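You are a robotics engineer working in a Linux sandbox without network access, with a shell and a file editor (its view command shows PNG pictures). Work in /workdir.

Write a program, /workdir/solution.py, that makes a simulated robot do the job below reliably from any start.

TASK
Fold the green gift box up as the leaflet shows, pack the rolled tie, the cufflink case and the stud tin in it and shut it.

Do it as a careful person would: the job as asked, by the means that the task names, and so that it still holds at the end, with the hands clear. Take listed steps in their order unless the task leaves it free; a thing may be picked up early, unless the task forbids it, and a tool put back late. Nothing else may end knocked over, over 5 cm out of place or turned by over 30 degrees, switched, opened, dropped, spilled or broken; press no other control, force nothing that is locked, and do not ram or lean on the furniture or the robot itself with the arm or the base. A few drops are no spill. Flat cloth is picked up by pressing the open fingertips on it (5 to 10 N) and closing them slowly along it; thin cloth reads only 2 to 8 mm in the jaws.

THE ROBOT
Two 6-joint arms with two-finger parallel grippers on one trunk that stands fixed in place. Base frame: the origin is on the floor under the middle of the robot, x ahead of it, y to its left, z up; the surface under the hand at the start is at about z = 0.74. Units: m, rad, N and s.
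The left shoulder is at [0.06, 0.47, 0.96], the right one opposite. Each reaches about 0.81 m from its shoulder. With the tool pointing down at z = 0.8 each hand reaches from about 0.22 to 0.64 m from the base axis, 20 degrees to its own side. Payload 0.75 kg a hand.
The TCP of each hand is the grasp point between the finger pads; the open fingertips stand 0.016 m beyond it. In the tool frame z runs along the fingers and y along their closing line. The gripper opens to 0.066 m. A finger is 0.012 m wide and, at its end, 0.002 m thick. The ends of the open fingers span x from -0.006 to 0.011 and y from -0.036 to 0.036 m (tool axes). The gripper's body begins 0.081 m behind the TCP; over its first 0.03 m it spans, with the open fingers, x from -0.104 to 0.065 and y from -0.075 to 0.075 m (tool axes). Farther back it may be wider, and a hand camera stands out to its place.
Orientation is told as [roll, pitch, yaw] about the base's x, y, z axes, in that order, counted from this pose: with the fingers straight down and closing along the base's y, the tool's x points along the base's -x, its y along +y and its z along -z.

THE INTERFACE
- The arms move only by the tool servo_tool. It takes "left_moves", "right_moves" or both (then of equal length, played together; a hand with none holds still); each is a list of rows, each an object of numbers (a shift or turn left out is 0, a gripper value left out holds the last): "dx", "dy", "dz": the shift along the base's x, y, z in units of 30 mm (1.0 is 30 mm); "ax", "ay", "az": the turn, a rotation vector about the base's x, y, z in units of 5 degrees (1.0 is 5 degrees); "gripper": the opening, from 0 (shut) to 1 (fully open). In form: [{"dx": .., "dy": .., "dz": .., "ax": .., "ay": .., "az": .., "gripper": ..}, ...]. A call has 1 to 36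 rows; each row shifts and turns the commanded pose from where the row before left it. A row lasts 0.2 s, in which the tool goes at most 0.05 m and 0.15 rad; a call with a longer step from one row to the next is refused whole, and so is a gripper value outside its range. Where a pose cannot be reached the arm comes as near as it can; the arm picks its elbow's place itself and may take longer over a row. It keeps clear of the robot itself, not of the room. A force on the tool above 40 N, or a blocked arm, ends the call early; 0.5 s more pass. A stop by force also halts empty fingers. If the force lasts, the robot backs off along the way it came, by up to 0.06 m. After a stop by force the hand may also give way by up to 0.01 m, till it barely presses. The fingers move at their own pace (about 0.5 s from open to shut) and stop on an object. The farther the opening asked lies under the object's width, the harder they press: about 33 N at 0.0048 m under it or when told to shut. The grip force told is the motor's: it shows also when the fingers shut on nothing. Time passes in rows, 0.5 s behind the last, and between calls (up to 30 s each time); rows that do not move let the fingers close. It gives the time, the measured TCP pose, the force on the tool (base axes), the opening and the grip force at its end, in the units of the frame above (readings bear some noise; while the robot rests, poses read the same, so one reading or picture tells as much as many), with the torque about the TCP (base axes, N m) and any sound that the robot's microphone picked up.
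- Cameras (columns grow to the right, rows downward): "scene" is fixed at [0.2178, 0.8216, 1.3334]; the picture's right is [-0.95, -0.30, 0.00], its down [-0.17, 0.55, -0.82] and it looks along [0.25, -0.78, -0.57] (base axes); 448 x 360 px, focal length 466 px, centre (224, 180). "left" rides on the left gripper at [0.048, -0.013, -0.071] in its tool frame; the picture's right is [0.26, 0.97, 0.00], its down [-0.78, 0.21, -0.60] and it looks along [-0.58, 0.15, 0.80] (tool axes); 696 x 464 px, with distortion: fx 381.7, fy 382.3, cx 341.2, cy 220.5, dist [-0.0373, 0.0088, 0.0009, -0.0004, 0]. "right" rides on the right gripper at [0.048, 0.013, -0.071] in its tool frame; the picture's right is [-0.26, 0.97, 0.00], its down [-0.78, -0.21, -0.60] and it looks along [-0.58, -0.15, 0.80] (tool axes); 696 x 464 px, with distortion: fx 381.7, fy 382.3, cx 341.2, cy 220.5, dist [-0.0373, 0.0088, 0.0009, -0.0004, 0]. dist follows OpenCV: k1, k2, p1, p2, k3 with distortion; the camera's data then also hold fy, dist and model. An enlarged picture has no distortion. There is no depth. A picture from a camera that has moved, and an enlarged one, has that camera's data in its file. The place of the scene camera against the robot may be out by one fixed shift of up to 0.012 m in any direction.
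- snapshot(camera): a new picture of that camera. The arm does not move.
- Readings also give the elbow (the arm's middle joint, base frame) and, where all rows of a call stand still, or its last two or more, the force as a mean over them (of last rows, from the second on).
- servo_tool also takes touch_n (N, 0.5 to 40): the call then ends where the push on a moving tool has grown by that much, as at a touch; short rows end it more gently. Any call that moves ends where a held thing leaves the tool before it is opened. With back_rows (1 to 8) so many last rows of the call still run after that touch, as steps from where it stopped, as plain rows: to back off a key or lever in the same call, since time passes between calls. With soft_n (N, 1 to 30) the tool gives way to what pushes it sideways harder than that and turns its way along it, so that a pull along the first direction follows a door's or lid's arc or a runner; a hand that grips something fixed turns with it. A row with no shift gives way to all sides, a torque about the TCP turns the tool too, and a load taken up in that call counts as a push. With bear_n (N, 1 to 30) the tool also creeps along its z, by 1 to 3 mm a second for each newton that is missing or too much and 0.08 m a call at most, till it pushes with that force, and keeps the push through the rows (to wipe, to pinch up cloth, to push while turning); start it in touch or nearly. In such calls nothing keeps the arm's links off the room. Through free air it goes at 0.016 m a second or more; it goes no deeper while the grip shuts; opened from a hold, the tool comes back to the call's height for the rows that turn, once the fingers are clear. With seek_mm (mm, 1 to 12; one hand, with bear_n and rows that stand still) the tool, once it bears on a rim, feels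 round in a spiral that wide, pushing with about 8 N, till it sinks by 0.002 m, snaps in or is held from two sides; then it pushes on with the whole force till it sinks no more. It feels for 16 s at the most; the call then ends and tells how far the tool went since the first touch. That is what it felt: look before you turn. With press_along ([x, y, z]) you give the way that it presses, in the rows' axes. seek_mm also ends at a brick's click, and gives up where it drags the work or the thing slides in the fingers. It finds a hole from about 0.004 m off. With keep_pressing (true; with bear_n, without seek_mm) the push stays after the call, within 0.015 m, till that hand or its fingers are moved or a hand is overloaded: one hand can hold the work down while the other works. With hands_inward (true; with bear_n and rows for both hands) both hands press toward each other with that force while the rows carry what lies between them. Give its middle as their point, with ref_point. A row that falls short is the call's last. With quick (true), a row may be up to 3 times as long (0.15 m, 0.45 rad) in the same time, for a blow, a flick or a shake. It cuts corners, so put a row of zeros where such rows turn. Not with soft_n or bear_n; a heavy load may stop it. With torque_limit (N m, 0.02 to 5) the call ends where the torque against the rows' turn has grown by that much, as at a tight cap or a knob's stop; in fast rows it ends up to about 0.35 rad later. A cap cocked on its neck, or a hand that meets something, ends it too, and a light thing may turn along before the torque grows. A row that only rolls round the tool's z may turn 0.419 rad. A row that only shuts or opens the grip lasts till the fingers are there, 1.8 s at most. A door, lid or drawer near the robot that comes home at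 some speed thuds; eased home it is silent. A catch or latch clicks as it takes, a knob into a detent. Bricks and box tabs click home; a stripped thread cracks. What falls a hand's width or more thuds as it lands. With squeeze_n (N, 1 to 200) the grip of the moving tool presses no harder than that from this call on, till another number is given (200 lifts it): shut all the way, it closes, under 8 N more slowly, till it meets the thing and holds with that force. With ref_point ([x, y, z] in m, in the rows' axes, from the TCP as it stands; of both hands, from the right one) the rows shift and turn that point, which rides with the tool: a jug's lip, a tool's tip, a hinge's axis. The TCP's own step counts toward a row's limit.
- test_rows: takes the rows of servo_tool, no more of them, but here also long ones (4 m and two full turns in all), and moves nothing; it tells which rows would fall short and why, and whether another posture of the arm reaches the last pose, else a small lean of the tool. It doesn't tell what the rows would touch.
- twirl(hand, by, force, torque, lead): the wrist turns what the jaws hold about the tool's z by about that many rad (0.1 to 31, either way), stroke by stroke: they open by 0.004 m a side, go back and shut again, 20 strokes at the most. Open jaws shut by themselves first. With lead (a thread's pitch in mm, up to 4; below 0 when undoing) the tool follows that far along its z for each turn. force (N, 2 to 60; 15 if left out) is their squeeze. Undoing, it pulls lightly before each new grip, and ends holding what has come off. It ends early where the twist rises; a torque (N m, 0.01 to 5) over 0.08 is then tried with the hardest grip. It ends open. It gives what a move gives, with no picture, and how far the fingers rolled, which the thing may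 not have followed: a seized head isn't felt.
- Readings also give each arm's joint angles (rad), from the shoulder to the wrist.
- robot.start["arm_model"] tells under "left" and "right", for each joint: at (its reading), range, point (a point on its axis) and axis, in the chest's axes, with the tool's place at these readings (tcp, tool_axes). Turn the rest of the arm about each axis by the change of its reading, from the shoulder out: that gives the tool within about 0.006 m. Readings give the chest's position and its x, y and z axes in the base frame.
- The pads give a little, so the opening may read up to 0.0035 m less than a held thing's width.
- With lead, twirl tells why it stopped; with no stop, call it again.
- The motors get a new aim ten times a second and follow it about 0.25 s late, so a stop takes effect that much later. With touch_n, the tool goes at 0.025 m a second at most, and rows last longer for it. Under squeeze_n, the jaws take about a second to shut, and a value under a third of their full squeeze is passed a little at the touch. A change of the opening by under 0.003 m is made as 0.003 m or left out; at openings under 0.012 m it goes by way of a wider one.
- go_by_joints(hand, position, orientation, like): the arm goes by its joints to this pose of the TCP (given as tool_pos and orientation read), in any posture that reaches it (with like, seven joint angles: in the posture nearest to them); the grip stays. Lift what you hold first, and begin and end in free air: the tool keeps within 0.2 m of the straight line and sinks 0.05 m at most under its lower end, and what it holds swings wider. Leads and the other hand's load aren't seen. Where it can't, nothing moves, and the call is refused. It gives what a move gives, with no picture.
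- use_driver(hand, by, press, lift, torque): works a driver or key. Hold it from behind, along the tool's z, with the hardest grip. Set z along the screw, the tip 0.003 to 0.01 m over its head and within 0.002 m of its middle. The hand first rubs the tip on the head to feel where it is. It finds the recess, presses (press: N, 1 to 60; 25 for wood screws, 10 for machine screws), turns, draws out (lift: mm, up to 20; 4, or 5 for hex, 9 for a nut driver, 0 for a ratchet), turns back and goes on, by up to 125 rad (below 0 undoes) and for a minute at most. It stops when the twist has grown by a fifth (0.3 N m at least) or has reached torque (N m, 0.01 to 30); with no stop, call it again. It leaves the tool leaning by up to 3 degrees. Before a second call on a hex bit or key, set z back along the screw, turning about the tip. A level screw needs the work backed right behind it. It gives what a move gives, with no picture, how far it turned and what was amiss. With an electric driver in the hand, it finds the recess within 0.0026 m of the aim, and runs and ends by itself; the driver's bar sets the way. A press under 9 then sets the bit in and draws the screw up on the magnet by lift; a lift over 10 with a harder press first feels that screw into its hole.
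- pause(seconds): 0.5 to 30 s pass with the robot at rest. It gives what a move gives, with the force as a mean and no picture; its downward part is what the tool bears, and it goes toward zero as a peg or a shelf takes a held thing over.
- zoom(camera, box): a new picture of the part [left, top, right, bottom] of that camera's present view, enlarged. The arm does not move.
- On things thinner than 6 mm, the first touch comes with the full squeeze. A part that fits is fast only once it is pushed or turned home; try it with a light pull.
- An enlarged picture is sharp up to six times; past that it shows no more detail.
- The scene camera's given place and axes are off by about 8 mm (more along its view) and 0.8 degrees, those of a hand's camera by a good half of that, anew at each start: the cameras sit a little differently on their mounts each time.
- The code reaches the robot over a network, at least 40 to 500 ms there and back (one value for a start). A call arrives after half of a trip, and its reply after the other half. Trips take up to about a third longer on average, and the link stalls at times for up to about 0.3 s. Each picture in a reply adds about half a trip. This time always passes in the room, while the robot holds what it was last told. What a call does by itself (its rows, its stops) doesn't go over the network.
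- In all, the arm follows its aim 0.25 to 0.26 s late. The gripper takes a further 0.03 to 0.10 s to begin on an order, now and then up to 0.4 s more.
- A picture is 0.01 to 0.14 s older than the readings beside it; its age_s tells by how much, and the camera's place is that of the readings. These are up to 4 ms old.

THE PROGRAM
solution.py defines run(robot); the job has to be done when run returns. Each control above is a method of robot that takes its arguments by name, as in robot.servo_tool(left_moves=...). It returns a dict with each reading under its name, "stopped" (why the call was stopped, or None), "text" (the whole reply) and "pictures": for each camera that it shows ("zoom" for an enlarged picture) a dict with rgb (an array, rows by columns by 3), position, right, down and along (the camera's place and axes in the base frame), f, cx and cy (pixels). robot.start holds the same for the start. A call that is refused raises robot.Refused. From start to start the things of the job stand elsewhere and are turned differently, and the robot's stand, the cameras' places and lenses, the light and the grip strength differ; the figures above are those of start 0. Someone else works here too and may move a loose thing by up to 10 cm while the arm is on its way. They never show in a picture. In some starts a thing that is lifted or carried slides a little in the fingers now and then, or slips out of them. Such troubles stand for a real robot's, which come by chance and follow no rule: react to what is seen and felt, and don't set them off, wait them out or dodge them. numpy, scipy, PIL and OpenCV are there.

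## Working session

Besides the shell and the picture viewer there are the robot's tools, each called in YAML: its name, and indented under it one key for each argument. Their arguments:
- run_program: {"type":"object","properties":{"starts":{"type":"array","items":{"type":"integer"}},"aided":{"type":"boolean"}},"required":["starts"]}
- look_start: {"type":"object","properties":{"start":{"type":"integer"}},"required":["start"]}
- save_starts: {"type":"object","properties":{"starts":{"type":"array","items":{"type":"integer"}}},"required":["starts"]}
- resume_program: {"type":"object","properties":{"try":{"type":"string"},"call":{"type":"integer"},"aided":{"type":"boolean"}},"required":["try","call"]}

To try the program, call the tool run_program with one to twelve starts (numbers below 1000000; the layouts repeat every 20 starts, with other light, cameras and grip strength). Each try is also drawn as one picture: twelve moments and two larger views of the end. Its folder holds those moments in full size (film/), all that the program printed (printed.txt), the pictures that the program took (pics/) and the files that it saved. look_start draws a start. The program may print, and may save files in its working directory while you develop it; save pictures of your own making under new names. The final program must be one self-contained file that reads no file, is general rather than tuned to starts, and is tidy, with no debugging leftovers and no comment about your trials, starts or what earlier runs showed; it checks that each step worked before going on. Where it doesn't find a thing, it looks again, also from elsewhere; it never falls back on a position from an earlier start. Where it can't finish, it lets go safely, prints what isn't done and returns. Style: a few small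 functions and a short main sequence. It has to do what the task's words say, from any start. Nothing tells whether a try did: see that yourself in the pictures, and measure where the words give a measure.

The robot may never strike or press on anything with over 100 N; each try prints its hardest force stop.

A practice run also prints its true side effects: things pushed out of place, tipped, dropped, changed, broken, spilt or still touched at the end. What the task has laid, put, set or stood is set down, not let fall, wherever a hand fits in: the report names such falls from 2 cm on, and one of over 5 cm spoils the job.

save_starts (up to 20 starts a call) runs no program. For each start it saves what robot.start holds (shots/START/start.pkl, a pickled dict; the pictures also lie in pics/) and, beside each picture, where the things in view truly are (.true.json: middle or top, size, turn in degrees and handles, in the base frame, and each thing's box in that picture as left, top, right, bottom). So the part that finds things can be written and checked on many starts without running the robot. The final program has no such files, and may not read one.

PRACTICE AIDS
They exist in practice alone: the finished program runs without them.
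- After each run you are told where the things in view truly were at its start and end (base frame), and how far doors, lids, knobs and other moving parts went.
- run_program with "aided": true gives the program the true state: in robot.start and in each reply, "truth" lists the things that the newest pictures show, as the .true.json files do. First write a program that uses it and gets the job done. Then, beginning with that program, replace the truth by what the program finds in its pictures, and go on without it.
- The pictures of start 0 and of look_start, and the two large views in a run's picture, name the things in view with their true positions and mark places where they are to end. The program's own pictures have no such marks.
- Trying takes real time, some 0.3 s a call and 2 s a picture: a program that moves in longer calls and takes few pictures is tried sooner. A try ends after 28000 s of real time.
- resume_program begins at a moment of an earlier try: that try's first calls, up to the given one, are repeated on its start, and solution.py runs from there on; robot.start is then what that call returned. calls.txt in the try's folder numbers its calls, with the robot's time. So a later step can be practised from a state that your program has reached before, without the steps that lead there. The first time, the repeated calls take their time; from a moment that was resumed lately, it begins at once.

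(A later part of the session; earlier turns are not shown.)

```bash
cd /workdir; grep -hv '^== \(drag\)' runs/042*/out.txt | cut -c1-200; tail -1 runs/042*/calls.txt
```

```text
== brought t=22.9 box [0.334, 0.057, 0.742] 1.0 tilt 0  | 
PRY side+ w 66.0 24.9 F [-1.1  1.9 -4.1] [-4.7  0.1 18.4] box [0.328, 0.06, 0.741] 2.0 tilt 0 
== pried t=76.0 box [0.329, 0.06, 0.742] 2.0 tilt 0  | hands 16 finger/rail;
== brought t=76.0 box [0.329, 0.06, 0.742] 2.0 tilt 0  | 
STOP [140.9  11.9  -0.5] [75.  11.5  4.4] w 66.0 g 0 F [-0.3 -0.2 -1. ] stopped in row 4 (left hand): the force on the tool passed its limit at 40 N (the readings are from after the stop); the command
PRY side+ w 0.0 0.0 F [ 11.9 -13.2  -5.4] [-0.9  1.5  0.4] box [0.299, 0.061, 0.741] 2.0 tilt 0 
== pried t=121.1 box [0.299, 0.06, 0.742] 2.0 tilt 0  | hands 16 finger/rail;
== brought t=150.5 box [0.326, 0.05, 0.742] 2.0 tilt 0  | 
PRY side+ w 66.0 24.4 F [  9.3 -10.1  -4.3] [-6.  -1.4 17.1] box [0.319, 0.053, 0.741] 3.0 tilt 0 
== pried t=202.4 box [0.32, 0.053, 0.742] 3.0 tilt 0  | hands 15 finger/rail;
== brought t=244.4 box [0.332, 0.055, 0.742] 3.0 tilt 0  | 
PRY side+ w 66.0 30.7 F [ 3.3 -3.  -1.1] [-5.9 -1.3 18.6] box [0.329, 0.057, 0.741] 4.0 tilt 0 RS=11.1
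== pried t=295.7 box [0.329, 0.058, 0.742] 4.0 tilt 0 RS=11.1 | hands 16 finger/rail;
arc 90 [91.  59.3 36.5] [25.1 58.9 40.6] w 66.0 g 0 F [14.4 -8.9 -4.7]  | box [0.326, 0.062, 0.742] 7.0 tilt 0 RS=86.3 
arc 165 [55.8 59.4 19.7] [-9.9 58.6 23.1] w 65.8 g 0 F [ 6.6 -3.6 23.3]  | box [0.325, 0.062, 0.741] 7.0 tilt 0 RS=149.5 RFe=-35.8 RBe=-35.8 
== side+ t=337.8 box [0.325, 0.063, 0.742] 7.0 tilt 0 RS=81.5 RFe=-22.1 RBe=-22.1 | hands 10 cam/d405; l-card 20 finger/bear+;
== brought t=367.5 box [0.389, 0.042, 0.742] 8.0 tilt 0 RS=81.1 RFe=-22.1 RBe=-22.1 | 
down [-145.9  -54.9    0.2] [-80.  -53.4   4.6] w 66.0 g 0 F [-3.1 -7.1 13.3]  | box [0.389, 0.042, 0.742] 8.0 tilt 0 RS=81.1 RFe=-22.1 RBe=-22.1 
pin [ 41.8 -32.    5.5] [ 41.8 -32.    5.5] w 0.0 g 12 F [ 2.4  7.9 19.2]  | box [0.389, 0.042, 0.741] 8.0 tilt 0 RS=81.1 RFe=-22.1 RBe=-22.1 
pushed [-138.4  -53.2    0. ] [-72.5 -50.7   4.9] w 66.1 g 0 F [-23.3 -11.4  23. ]  | box [0.389, 0.042, 0.741] 8.0 tilt 0 RS=81.1 RFe=-22.1 RBe=-22.1 
squeezed [-138.2  -53.1   -0. ] [-72.4 -50.7   4.7] w 66.0 g 9 F [-25.3 -13.9  23.4]  | box [0.389, 0.042, 0.741] 8.0 tilt 0 RS=81.1 RFe=-22.1 RBe=-22.1 
lift [-138.   -52.4    1.8] [-72.2 -51.1   6.2] w 66.0 g 8 F [-14.7   0.3  -6.2]  | box [0.39, 0.042, 0.741] 8.0 tilt 0 LS=2.3 RS=81.1 RFe=-22.1 RBe=-22.1 
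lift [-137.7  -51.9    2.3] [-71.8 -50.6   6.8] w 66.0 g 8 F [-12.5   3.3  -8.5]  | box [0.39, 0.042, 0.741] 7.0 tilt 0 LS=2.8 RS=81.1 RFe=-22.1 RBe=-22.1 
lift [-137.2  -51.7    6.2] [-71.4 -50.5  10.7] w 66.0 g 8 F [-13.5   1.   -8.3]  | box [0.39, 0.043, 0.741] 7.0 tilt 0 LS=7.4 RS=81.1 RFe=-22.1 RBe=-22.1 
lift [-136.3  -51.6   10.5] [-71.5 -50.8  14.7] w 65.0 g 8 F [-16.   -2.5  -8.9]  | box [0.391, 0.043, 0.741] 7.0 tilt 0 LS=12.5 RS=81.1 RFe=-22.1 RBe=-22.1 
lift [-135.4  -51.5   13.8] [-70.5 -50.7  17.7] w 65.1 g 9 F [-18.2  -3.7  -8.8]  | box [0.391, 0.043, 0.741] 7.0 tilt 0 LS=16.4 RS=81.1 RFe=-22.1 RBe=-22.1 
lift [-132.1  -50.8   21.7] [-67.1 -49.9  25.9] w 65.1 g 8 F [-18.7  -5.6  -5. ]  | box [0.391, 0.043, 0.741] 7.0 tilt 0 LS=26.8 RS=81.1 RFe=-22.1 RBe=-22.1 
PRY side- w 66.0 65.1 F [-17.7  -8.1  -5. ] [ 6.7  5.1 18.1] box [0.391, 0.043, 0.741] 7.0 tilt 0 LS=26.8 RS=81.1 RFe=-22.1 RBe=-22.1
== pried t=424.0 box [0.391, 0.043, 0.742] 7.0 tilt 0 LS=9.5 RS=81.1 RFe=-22.0 RBe=-22.1 | r-plate 19 rail; hands 19 rail/rail;
== brought t=445.9 box [0.387, 0.048, 0.742] 7.0 tilt 0 LS=9.5 RS=81.0 RFe=-22.0 RBe=-22.1 | 
down [-146.9  -54.7    0. ] [-81.1 -52.9   4.2] w 66.0 g 1 F [ -6.9 -11.3  12.7]  | box [0.387, 0.048, 0.742] 7.0 tilt 0 LS=9.5 RS=81.0 RFe=-22.0 RBe=-22.1 
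pin [ 42.4 -31.3   5.5] [ 42.4 -31.3   5.5] w 0.0 g 4 F [ 3.2  5.9 21.6]  | box [0.387, 0.048, 0.741] 7.0 tilt 0 LS=9.5 RS=81.0 RFe=-22.0 RBe=-22.1 
pushed [-137.1  -52.7   -0.2] [-71.3 -50.3   5. ] w 66.1 g 2 F [-21.1 -11.3  21. ]  | box [0.387, 0.048, 0.741] 7.0 tilt 0 LS=9.5 RS=81.0 RFe=-22.0 RBe=-22.1 
squeezed [-136.8  -52.5   -0.3] [-71.  -50.2   4.9] w 66.0 g 8 F [-24.8 -14.3  24.9]  | box [0.387, 0.048, 0.741] 7.0 tilt 0 LS=9.4 RS=81.0 RFe=-22.0 RBe=-22.1 
lift [-132.6  -49.8    4.7] [-71.4 -49.    9.2] w 61.3 g 8 F [-13.7   1.7  -2.6]  | box [0.391, 0.049, 0.741] 6.0 tilt 0 LS=15.4 RS=81.0 RFe=-22.0 RBe=-22.1 
lift [-130.5  -48.6    9.5] [-72.  -48.   14.1] w 58.7 g 8 F [-11.3   2.4  -3. ]  | box [0.392, 0.049, 0.741] 6.0 tilt 0 LS=21.6 RS=81.0 RFe=-22.0 RBe=-22.1 
lift [-128.   -48.5   14.5] [-73.3 -47.9  18.8] w 54.9 g 7 F [-11.9   3.1  -3.6]  | box [0.392, 0.05, 0.741] 6.0 tilt 0 LS=28.1 RS=81.0 RFe=-22.0 RBe=-22.1 
lift [-120.3  -47.9   24.3] [-73.  -47.5  28.2] w 47.5 g 6 F [-12.9   0.7   0.9]  | box [0.392, 0.05, 0.741] 6.0 tilt 0 LS=43.9 RS=81.0 RFe=-22.0 RBe=-22.1 
lift [-93.3 -51.   29.8] [-71.8 -51.2  32.1] w 21.6 g 2 F [-6.3 -2.  -7.4]  | box [0.392, 0.05, 0.741] 6.0 tilt 0 LS=80.2 RS=81.0 RFe=-22.0 RBe=-22.1 
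lift [-84.1 -52.1  32.6] [-79.9 -52.2  33. ] w 4.3 g 9 F [-7.5 -1.8 -2.1]  | box [0.392, 0.049, 0.742] 6.0 tilt 0 LS=96.2 RS=81.0 RFe=-22.0 RBe=-22.1 
PRY side- w 66.0 4.3 F [-7.2 -2.7 -2.1] [ 5.1  5.2 21.9] box [0.392, 0.049, 0.742] 6.0 tilt 0 LS=96.2 RS=81.0 RFe=-22.0 RBe=-22.1
== pried t=505.1 box [0.392, 0.049, 0.742] 6.0 tilt 0 LS=48.7 RS=81.0 RFe=-22.0 RBe=-22.1 | r-plate 16 rail; hands 19 rail/rail; r-card 17 finger/side-;
arc 90 [-89.5 -60.6  36.8] [-23.6 -60.5  40.7] w 66.0 g 0 F [-13.  -13.7   0.4]  | box [0.394, 0.048, 0.741] 6.0 tilt 0 LS=91.6 RS=81.0 RBe=-22.0 
arc 165 [-54.  -60.2  15. ] [ 11.9 -58.9  18.2] w 66.0 g 0 F [-11.1 -12.8  21.1]  | box [0.395, 0.048, 0.741] 7.0 tilt 0 LS=159.7 RS=81.0 LFe=-71.3 RFe=-22.0 LBe=-71.2 RBe=-22.0 
== side- t=541.2 box [0.395, 0.047, 0.742] 7.0 tilt 0 LS=84.4 RS=81.0 LFe=-36.3 LBe=-36.3 RBe=-22.0 | hands 12 d405/cam; r-card 18 finger/fear-;
== brought t=607.9 box [0.347, 0.035, 0.742] 0.0 tilt 0 LS=83.8 RS=80.8 LFe=-36.2 LBe=-36.3 RBe=-22.0 | 
STOP [ -3.2 179.2   6.6] [ -3.2 179.2   6.6] w 0.0 g 0 F [-0.1 -0.5  1.8] stopped in row 4 (left hand): the force on the tool passed its limit at 40 N (the readings are from after the stop); the comma
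flip 1 2.701713510840037 99
ear fear- [-75.4 -47.5  28.3] [-81.2 -45.1  28.5] w 6.3 g 1 F [-3.4 -9.1  2. ]  | box [0.351, 0.035, 0.742] 1.0 tilt 0 LS=81.4 LFe=153.8 LBe=-36.2 RBe=-22.0 
== fear- t=641.6 box [0.35, 0.035, 0.742] 0.0 tilt 0 LS=81.4 LFe=79.7 LBe=-36.2 | r-plate 8 finger; r-card 19 finger/fear-;
flip -1 99 2.1121376194886037
ear fear+ [ 76.8 -46.2  44.9] [ 82.  -43.9  44.7] w 5.7 g 3 F [-12.1 -12.4   0.7]  | box [0.347, 0.036, 0.742] 0.0 tilt 0 RS=75.8 RFe=149.0 LBe=-36.0 RBe=-21.8 
STOP [ 71.6 -52.9  29.4] [ 75.9 -50.2  29.1] w 5.1 g 2 F [-14.8 -17.6   1.5] stopped in row 2 (right hand): the held thing left the tool; the commanded pose is now the measured one | box [0.348, 0.036
== fear+ t=663.3 box [0.348, 0.036, 0.746] 0.0 tilt 2 RS=79.3 RFe=143.2 LBe=-36.0 RBe=-21.8 Lid=2.0 | r-card 18 finger/fear+;
282 674.7 s servo_tool
```

```bash
cd /workdir; ls; wc -l dev/*.py
```

```text
dev
pics
runs
shots
solution.py
start0
   34 dev/bundle.py
  159 dev/card.py
   34 dev/clear.py
   18 dev/e1.py
   23 dev/e2.py
   28 dev/e3.py
   18 dev/e4.py
   27 dev/e5.py
   19 dev/e6.py
  111 dev/fold.py
   71 dev/fold3.py
   26 dev/geo1.py
   58 dev/job.py
   33 dev/kerr.py
   20 dev/kin.py
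   28 dev/lay.py
   49 dev/lib0.py
   16 dev/mont.py
  142 dev/motion.py
   40 dev/pnp.py
   22 dev/rect.py
   43 dev/rect2.py
   16 dev/stiff.py
   22 dev/top.py
   26 dev/trail.py
   20 dev/trail2.py
   22 dev/trail3.py
   22 dev/trail4.py
   14 dev/trail5.py
  114 dev/xp.py
 1275 total
```

```bash
cd /workdir; cat dev/motion.py; cat dev/xp.py
```

```text
import numpy as np
from scipy.spatial.transform import Rotation as Rot

LIVE = [0, 1, 3, 4, 5, 6]
TRAIL = np.radians([0.2, 1.0, 0.5, 0.3, 0.28, 0.28])
STIFFNESS = np.array([158.0, 200.0, 320.0, 63.0, 110.0, 30.0])
DOWN = np.diag([-1.0, 1.0, -1.0])
UP = np.array([0.0, 0.0, 1.0])
TABLE = 740.0
OPEN = 66.0
TIP = 16.0


class Trouble(Exception):
    pass


def turn(vector):
    x, y, z = vector
    angle = (x * x + y * y + z * z) ** 0.5 + 1e-12
    K = np.array([[0, -z, y], [z, 0, -x], [-y, x, 0]]) / angle
    return np.eye(3) + np.sin(angle) * K + (1 - np.cos(angle)) * K @ K


def turn_of(R):
    return Rot.from_matrix(R).as_rotvec()


class Arm:
    def __init__(self, side, start):
        model, chest = start['arm_model'][side], np.array(start['chest position'])
        self.side = side
        self.home, self.range = np.array(model['at'])[LIVE], np.array(model['range'])[LIVE]
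        self.points = (np.array(model['point'])[LIVE] + chest) * 1000
        self.axes = np.array(model['axis'])[LIVE] / np.linalg.norm(np.array(model['axis'])[LIVE], axis=1)[:, None]
        self.tool = Rot.from_matrix(np.array(model['tool_axes']).T).as_matrix(), (np.array(model['tcp']) + chest) * 1000
        self.offset = np.zeros(6)
        self.read(start)
        self.grip = OPEN
        self.let_be()

    def let_be(self):
        self.goal, self.aim, self.sense, self.load = self.q, self.q, np.zeros(6), np.zeros(6)

    def chain(self, q):
        R, t, points, axes = np.eye(3), np.zeros(3), [], []
        for point, axis, angle in zip(self.points, self.axes, q - self.home):
            points.append(R @ point + t)
            axes.append(R @ axis)
            Q = turn(axis * angle)
            R, t = R @ Q, t + R @ (point - Q @ point)
        return R @ self.tool[0], R @ self.tool[1] + t, np.array(points), np.array(axes)

    def inverse(self, R, p, q):
        for _ in range(40):
            Rq, pq, points, axes = self.chain(q)
            miss = np.r_[(p - pq) / 200, turn_of(R @ Rq.T)]
            if np.abs(miss).max() < 1e-4:
                break
            J = np.c_[np.cross(axes, pq - points) / 200, axes].T
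            step = np.linalg.solve(J.T @ J + 1e-4 * np.eye(6), J.T @ miss)
            q = np.clip(q + step / max(1, np.abs(step).max() / 0.4), *self.range.T)
        return q, np.abs(miss).max() < 1e-3

    def read(self, reply):
        R = Rot.from_euler('xyz', reply[self.side + '_orientation']).as_matrix() @ DOWN
        self.q = self.inverse(R, 1000 * np.array(reply[self.side + '_tool_pos']), np.array(reply[self.side + '_joint angles'])[LIVE])[0]
        self.width = 1000 * reply[self.side + '_gripper_width']
        self.force = np.array(reply[self.side + '_wrist_force'])

    def pose(self, q=None):
        return self.chain((self.q if q is None else q) + self.offset)[:2]

    def solve(self, R, p, seed=None):
        q, reached = self.inverse(R, p, (self.q if seed is None else seed) + self.offset)
        return q - self.offset if reached else None


class Rig:
    def __init__(self, robot):
        self.robot = robot
        self.left, self.right = self.arms = [Arm(side, robot.start) for side in ('left', 'right')]
        self.reply = robot.start

    def play(self, arm, joints, grips, loads=None, **options):
        """Runs through joint waypoints, leading each joint by what its load and its friction take."""
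        rows, before, last = [], arm.q, arm.chain(arm.aim)[:2]
        turned = arm.goal + arm.load
        for arm.goal, arm.grip, arm.load in zip(joints, grips, np.zeros_like(joints) if loads is None else loads):
            q = arm.goal + arm.load
            moved = np.abs(q - turned) > 0.002
            arm.sense, turned = np.where(moved, np.sign(q - turned), arm.sense), np.where(moved, q, turned)
            arm.aim = q + TRAIL * arm.sense
            R, p = arm.chain(arm.aim)[:2]
            step = np.r_[(p - last[1]) / 30, np.degrees(turn_of(R @ last[0].T)) / 5]
            parts = int(max(np.linalg.norm(step[:3]) / 1.6, np.linalg.norm(step[3:]) / 1.65)) + 1
            rows += [dict(zip(('dx', 'dy', 'dz', 'ax', 'ay', 'az', 'gripper'), map(float, (*step / parts, np.clip(arm.grip / OPEN, 0, 1)))))] * parts
            last = R, p
        for i in range(0, len(rows), 36):
            self.reply = self.robot.servo_tool(**{arm.side + '_moves': rows[i:i + 36]}, **options)
            for each in self.arms:
                each.read(self.reply)
            if self.reply['stopped']:
                for each in self.arms:
                    each.let_be()
                return False
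        if not arm.load.any():
            arm.aim = np.where((arm.q - before) * arm.sense > 0.006, arm.q + TRAIL * arm.sense, arm.aim)
            arm.goal = arm.aim - TRAIL * arm.sense
        return True

    def follow(self, arm, path, pace=8.0, push=None, at=(0, 0, TIP), **options):
        """Moves the tool along straight lines through (R, p, opening) waypoints, pace mm a row,
        bearing with the force push (N) on the point at of the tool."""
        joints, grips, loads = [arm.goal], [arm.grip], [arm.load]
        for R, p, grip in path:
            (R0, p0), grip0, load0 = arm.pose(joints[-1]), grips[-1], loads[-1]
            end = arm.solve(R, p, joints[-1])
            if end is None:
                raise Trouble('a pose is out of reach')
            _, _, points, axes = arm.chain(end + arm.offset)
            load = np.zeros(6) if push is None else np.cross(axes, p + R @ at - points) @ push / 1000 / STIFFNESS
            spin = turn_of(R @ R0.T)
            n = int(max(max(np.linalg.norm(p - p0), 100 * np.linalg.norm(spin), abs(grip - grip0) / 2) / pace, np.abs(load - load0).max() / 0.01)) + 1
            for k in np.arange(1, n + 1) / n:
                joints.append(arm.inverse(turn(spin * k) @ R0, p0 + (p - p0) * k, joints[-1] + arm.offset)[0] - arm.offset)
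                grips.append(grip0 + (grip - grip0) * k)
                loads.append(load0 + (load - load0) * k)
        return self.play(arm, joints[1:], grips[1:], loads[1:], **options)

    def clasp(self, arm, grip, rows=4, **options):
        return self.play(arm, [arm.goal] * rows, [grip] * rows, [arm.load] * rows, **options)

    def ease(self, arm):
        """Leaves a push to the joints' friction, so that the motors bear only the push itself."""
        arm.sense = np.zeros(6)
        return self.clasp(arm, arm.grip, rows=1)

    def swing(self, arm, q, grip=None):
        """Moves by the joints through free air."""
        n = int(np.abs(q - arm.goal).max() / 0.07) + 1
        return self.play(arm, np.linspace(arm.goal, q, n + 1)[1:], [arm.grip if grip is None else grip] * n)
"""helpers for physics experiments (aided, start 18)"""
import sys, pickle; sys.path.insert(0,'/workdir/dev')
from motion import *
from lib0 import truth, tr
np.set_printoptions(precision=1, suppress=True, linewidth=170)
LOG=[]
class X(Rig):
    def __init__(s, robot):
        robot.start.setdefault('arm_model', pickle.load(open('/workdir/shots/18/start.pkl','rb'))['arm_model'])
        super().__init__(robot)
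        s.left.offset=np.radians([-0.1,-0.1,0.21,0.4,-0.26,1.21]); s.right.offset=np.radians([1.17,0.17,-0.09,-2.98,-0.3,-1.72])
        s.sc=pickle.load(open('/workdir/shots/18/start.pkl','rb'))['pictures']['scene']
        s.frame()
    def frame(s):
        b=truth(s.reply)['box']; s.B=turn(UP*np.radians(b['yaw'])); s.o=np.array([b['centre'][0]*1000,b['centre'][1]*1000,740])
    def W(s,*p): return s.o+s.B@np.array(p,float)
    def tips(s,arm):
        R,p=arm.pose(); return [s.B.T@(p+R@[0,k*arm.width/2,TIP]-s.o) for k in (-1,1)]
    def say(s,arm,tag):
        print(tag,*s.tips(arm),'w %.1f g %.0f'%(arm.width,s.reply[arm.side+'_grip_force']),'F',s.B.T@arm.force,s.reply['stopped'] or '','|',tr(s.reply), ' '.join(l for l in s.reply['text'].split('\n') if 'ound' in l or 'click' in l))
    def snap(s,cam,tag='',at=None,w=40):
        if at is None: r=s.robot.snapshot(camera=cam); pic=r['pictures'][cam]
        else:
            p=s.sc; d=at/1000-p['position']; c=np.array([p['cx']+p['f']*d@p['right']/(d@p['along']),p['cy']+p['f']*d@p['down']/(d@p['along'])])
            x0=int(np.clip(c[0]-w*1.245,0,448-2.49*w)); y0=int(np.clip(c[1]-w,0,360-2*w)); r=s.robot.zoom(camera=cam,box=[x0,y0,int(x0+2.49*w),y0+2*w]); pic=r['pictures']['zoom']
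        s.reply['truth']=r.get('truth'); LOG.append(dict(cam=cam,pic=pic,tag=tag,truth=r.get('truth'),q={a.side:a.q for a in s.arms},w={a.side:a.width for a in s.arms}))
    def dump(s): pickle.dump(LOG,open('log.pkl','wb'))
def tool(closing, pointing=-UP):
    z=np.array(pointing,float); z/=np.linalg.norm(z); y=np.array(closing,float); y-=z*(y@z); y/=np.linalg.norm(y); return np.c_[np.cross(y,z),y,z]
def zoom(s,cam,box,tag=''):
    r=s.robot.zoom(camera=cam,box=box); s.reply['truth']=r.get('truth'); LOG.append(dict(cam=cam,pic=r['pictures']['zoom'],tag=tag))
X.zoom=zoom
import builtins
OUT=open('out.txt','w')
def print(*a): builtins.print(*a,file=OUT,flush=True)
KNOWN={}
def ang(s,name):
    KNOWN.update({k:t['now'] for k,t in truth(s.reply).items() if 'now' in t}); return KNOWN.get(name,0.)
X.ang=ang
from card import PANELS, NAMES, panel_frames
TRUE={'side-':'left side','side+':'right side','fear-':'left front ear','fear+':'right front ear','bear-':'left back ear','bear+':'right back ear','front':'front wall','top':'wall top','inner':'inner wall','back':'back wall','lid':'lid','wing-':'left lid wing','wing+':'right lid wing','flap':'lid flap'}
def angles(s,**over):
    A={n:s.ang(TRUE[n]) if n in TRUE else 0. for n in NAMES}; A.update({k.replace('P','+').replace('M','-'):v for k,v in over.items()}); return A
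def spot(s,name,p,A):
    R,t=panel_frames([A[n] for n in NAMES])[name]; return s.o+s.B@(R@np.array(p,float)+t), s.B@R
def best(s,arm,R,p):
    """nearest posture for R or its half turn"""
    out=[]
    for F in (np.eye(3),np.diag([-1.,-1,1])):
        for d in (0,3,-3):
            seed=arm.q.copy(); seed[5]=np.clip(seed[5]+d,-3,3); q=arm.solve(R@F,p,seed)
            if q is not None: out.append((np.abs(q-arm.q).max(),R@F,q))
    return min(out,key=lambda t:t[0])[1:]
def goto(s,arm,R,p,grip):
    for d in (0,3,-3):
        seed=arm.q.copy(); seed[5]=np.clip(seed[5]+d,-3,3); q=arm.solve(R,p,seed)
        if q is not None: return s.swing(arm,q,grip)
    raise Trouble('reach %s'%p)
def hold(s,h,uv,closing,lean_to,lean,N=20,w=66,z=3):
    Rh=tool(closing,-UP*np.cos(np.radians(lean))-lean_to*np.sin(np.radians(lean))); z+=5.5*np.sin(np.radians(lean))
    HP=lambda dz:(Rh,s.W(*uv,z+dz)-Rh@[0,0,TIP],w)
    s.goto(h,*HP(70)); s.follow(h,[HP(5)]); s.follow(h,[HP(0)],pace=3,push=-UP*N); s.say(h,'hold'); s.ease(h); s.say(h,'eased')
def rise(s,arm,dz=70,grip=None):
    R,p=arm.pose(); g=arm.grip if grip is None else grip; s.follow(arm,[(R,p,arm.grip)],pace=3); s.follow(arm,[(R,p+UP*dz,g)],pace=10)
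def lift(s,a,name,uv,out,L,strokes,flip=1,lean=0,Fy=9,extra=7,verbose=False):
    H=s.W(*uv,0); axis=np.cross(out,UP)
    R=turn(out*np.radians(lean))@turn(axis*np.radians(-3))@tool(out*flip); f=np.sign(R[:,1]@out); at=(0,33*f,TIP)
    P=lambda a_,z:(R,H+out*a_+UP*z-R@at,66)
    s.goto(a,*P(L+7,70))
    for ths in strokes:
        rest=s.ang(TRUE[name]); gap=0.8*L*np.sin(np.radians(rest))
        s.follow(a,[P(L+7,3)]); s.follow(a,[P(L+5,0)],pace=2,push=-UP*3,at=at)
        s.follow(a,[P(L,0)],pace=2,push=-UP*2-out*12,at=at)
        for th in ths:
            t=np.radians(th); F=min(Fy,Fy/21*(th-rest)); tang=-out*np.sin(t)+UP*np.cos(t)
            S=min(14,F/np.sin(t)) if th>30 else 14
            push=-out*S+UP*(1.2*F-S*np.sin(t))/np.cos(t) if th<55 else tang*(F*0.6+np.interp(th,[130,150],[0,extra]))
            below=np.interp(th,[30,90],[gap,9])
            A=L*np.cos(t)+1.5*np.sin(t) if th<=90 else (L-9)*np.cos(t)+1.5
            s.follow(a,[P(A,L*np.sin(t)-below if th<=90 else (L-9)*np.sin(t)+1.5-1.5*np.cos(t))],pace=3,push=push,at=at)
            if verbose: s.say(a,f'arc {th}')
        s.say(a,f'end {th}')
        if th<90: s.follow(a,[P(L+8,L*np.sin(t)-below-4)],pace=5)
        else: s.follow(a,[P(-0.6*L,L*0.9),P(0,L+8),P(15,L+15)],pace=6)
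        s.say(a,'back')
X.angles,X.spot,X.best,X.goto,X.hold,X.rise,X.lift=angles,spot,best,goto,hold,rise,lift

def play(s,*a,**k):
    ok=Rig.play(s,*a,**k)
    if not ok and not k.get('touch_n'): s.say(a[0],'STOP'); s.dump(); raise Trouble(s.reply['stopped'])
    return ok
X.play=play

def ear(s,a,name,R,to=165,verbose=False):
    sg=1 if name[-1]=='+' else -1; vv=-116 if name[0]=='f' else 111; A=s.angles()
    def E(al,z=0):
        p,Q=s.spot(name,(sg*137.5,vv,0),{**A,name:al}); n=-Q[:,2]*[1,1,0]; n/=np.linalg.norm(n)
        return R,p+n*8+UP*(z-18+TIP),0
    s.goto(a,*E(-20,50)); s.follow(a,[E(-20)])
    s.follow(a,[E(x) for x in np.linspace(-20,to,14)[1:]],pace=6); s.say(a,f'ear {name}')
    s.follow(a,[E(to-25,12),E(to-40,50)],pace=6); s.say(a,'   off')
X.ear=ear
def shove(r,h,vc,side,along,N=18,mu=0.7,lean=20,gain=1.0,w=66):
    """press at (0,vc), move it by side (along u) and along (v), turning about the natural pivot"""
    r.frame(); u,v,_=r.B.T; sg=1 if h is r.left else -1
    psi=-side*(vc-65)/((vc-65)**2+167**2)*gain
    r.hold(h,(0,vc),u,v*sg,lean,N=N,w=w)
    R0,p0=h.pose(h.goal); c=r.W(0,vc,0); d=u*side+v*along; way=d/np.linalg.norm(d)
    o0,y0=r.o,np.arctan2(u[1],u[0])
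    for k in (0,1):
        Q=turn(UP*psi*k); r.follow(h,[(Q@R0,c+d*k+Q@(p0-c),w)],pace=8,push=-UP*N+way*mu*N)
    r.say(h,'dragged'); r.follow(h,[(Q@R0,c+d*k+Q@(p0-c),w)],pace=6,push=-UP*N); r.rise(h,50); r.frame()
    print('  asked',d[:2],np.degrees(psi).round(1),'got',(r.W(0,vc,0)-c)[:2],np.degrees(np.arctan2(r.B[1,0],r.B[0,0])-y0).round(1))
X.shove=shove
```

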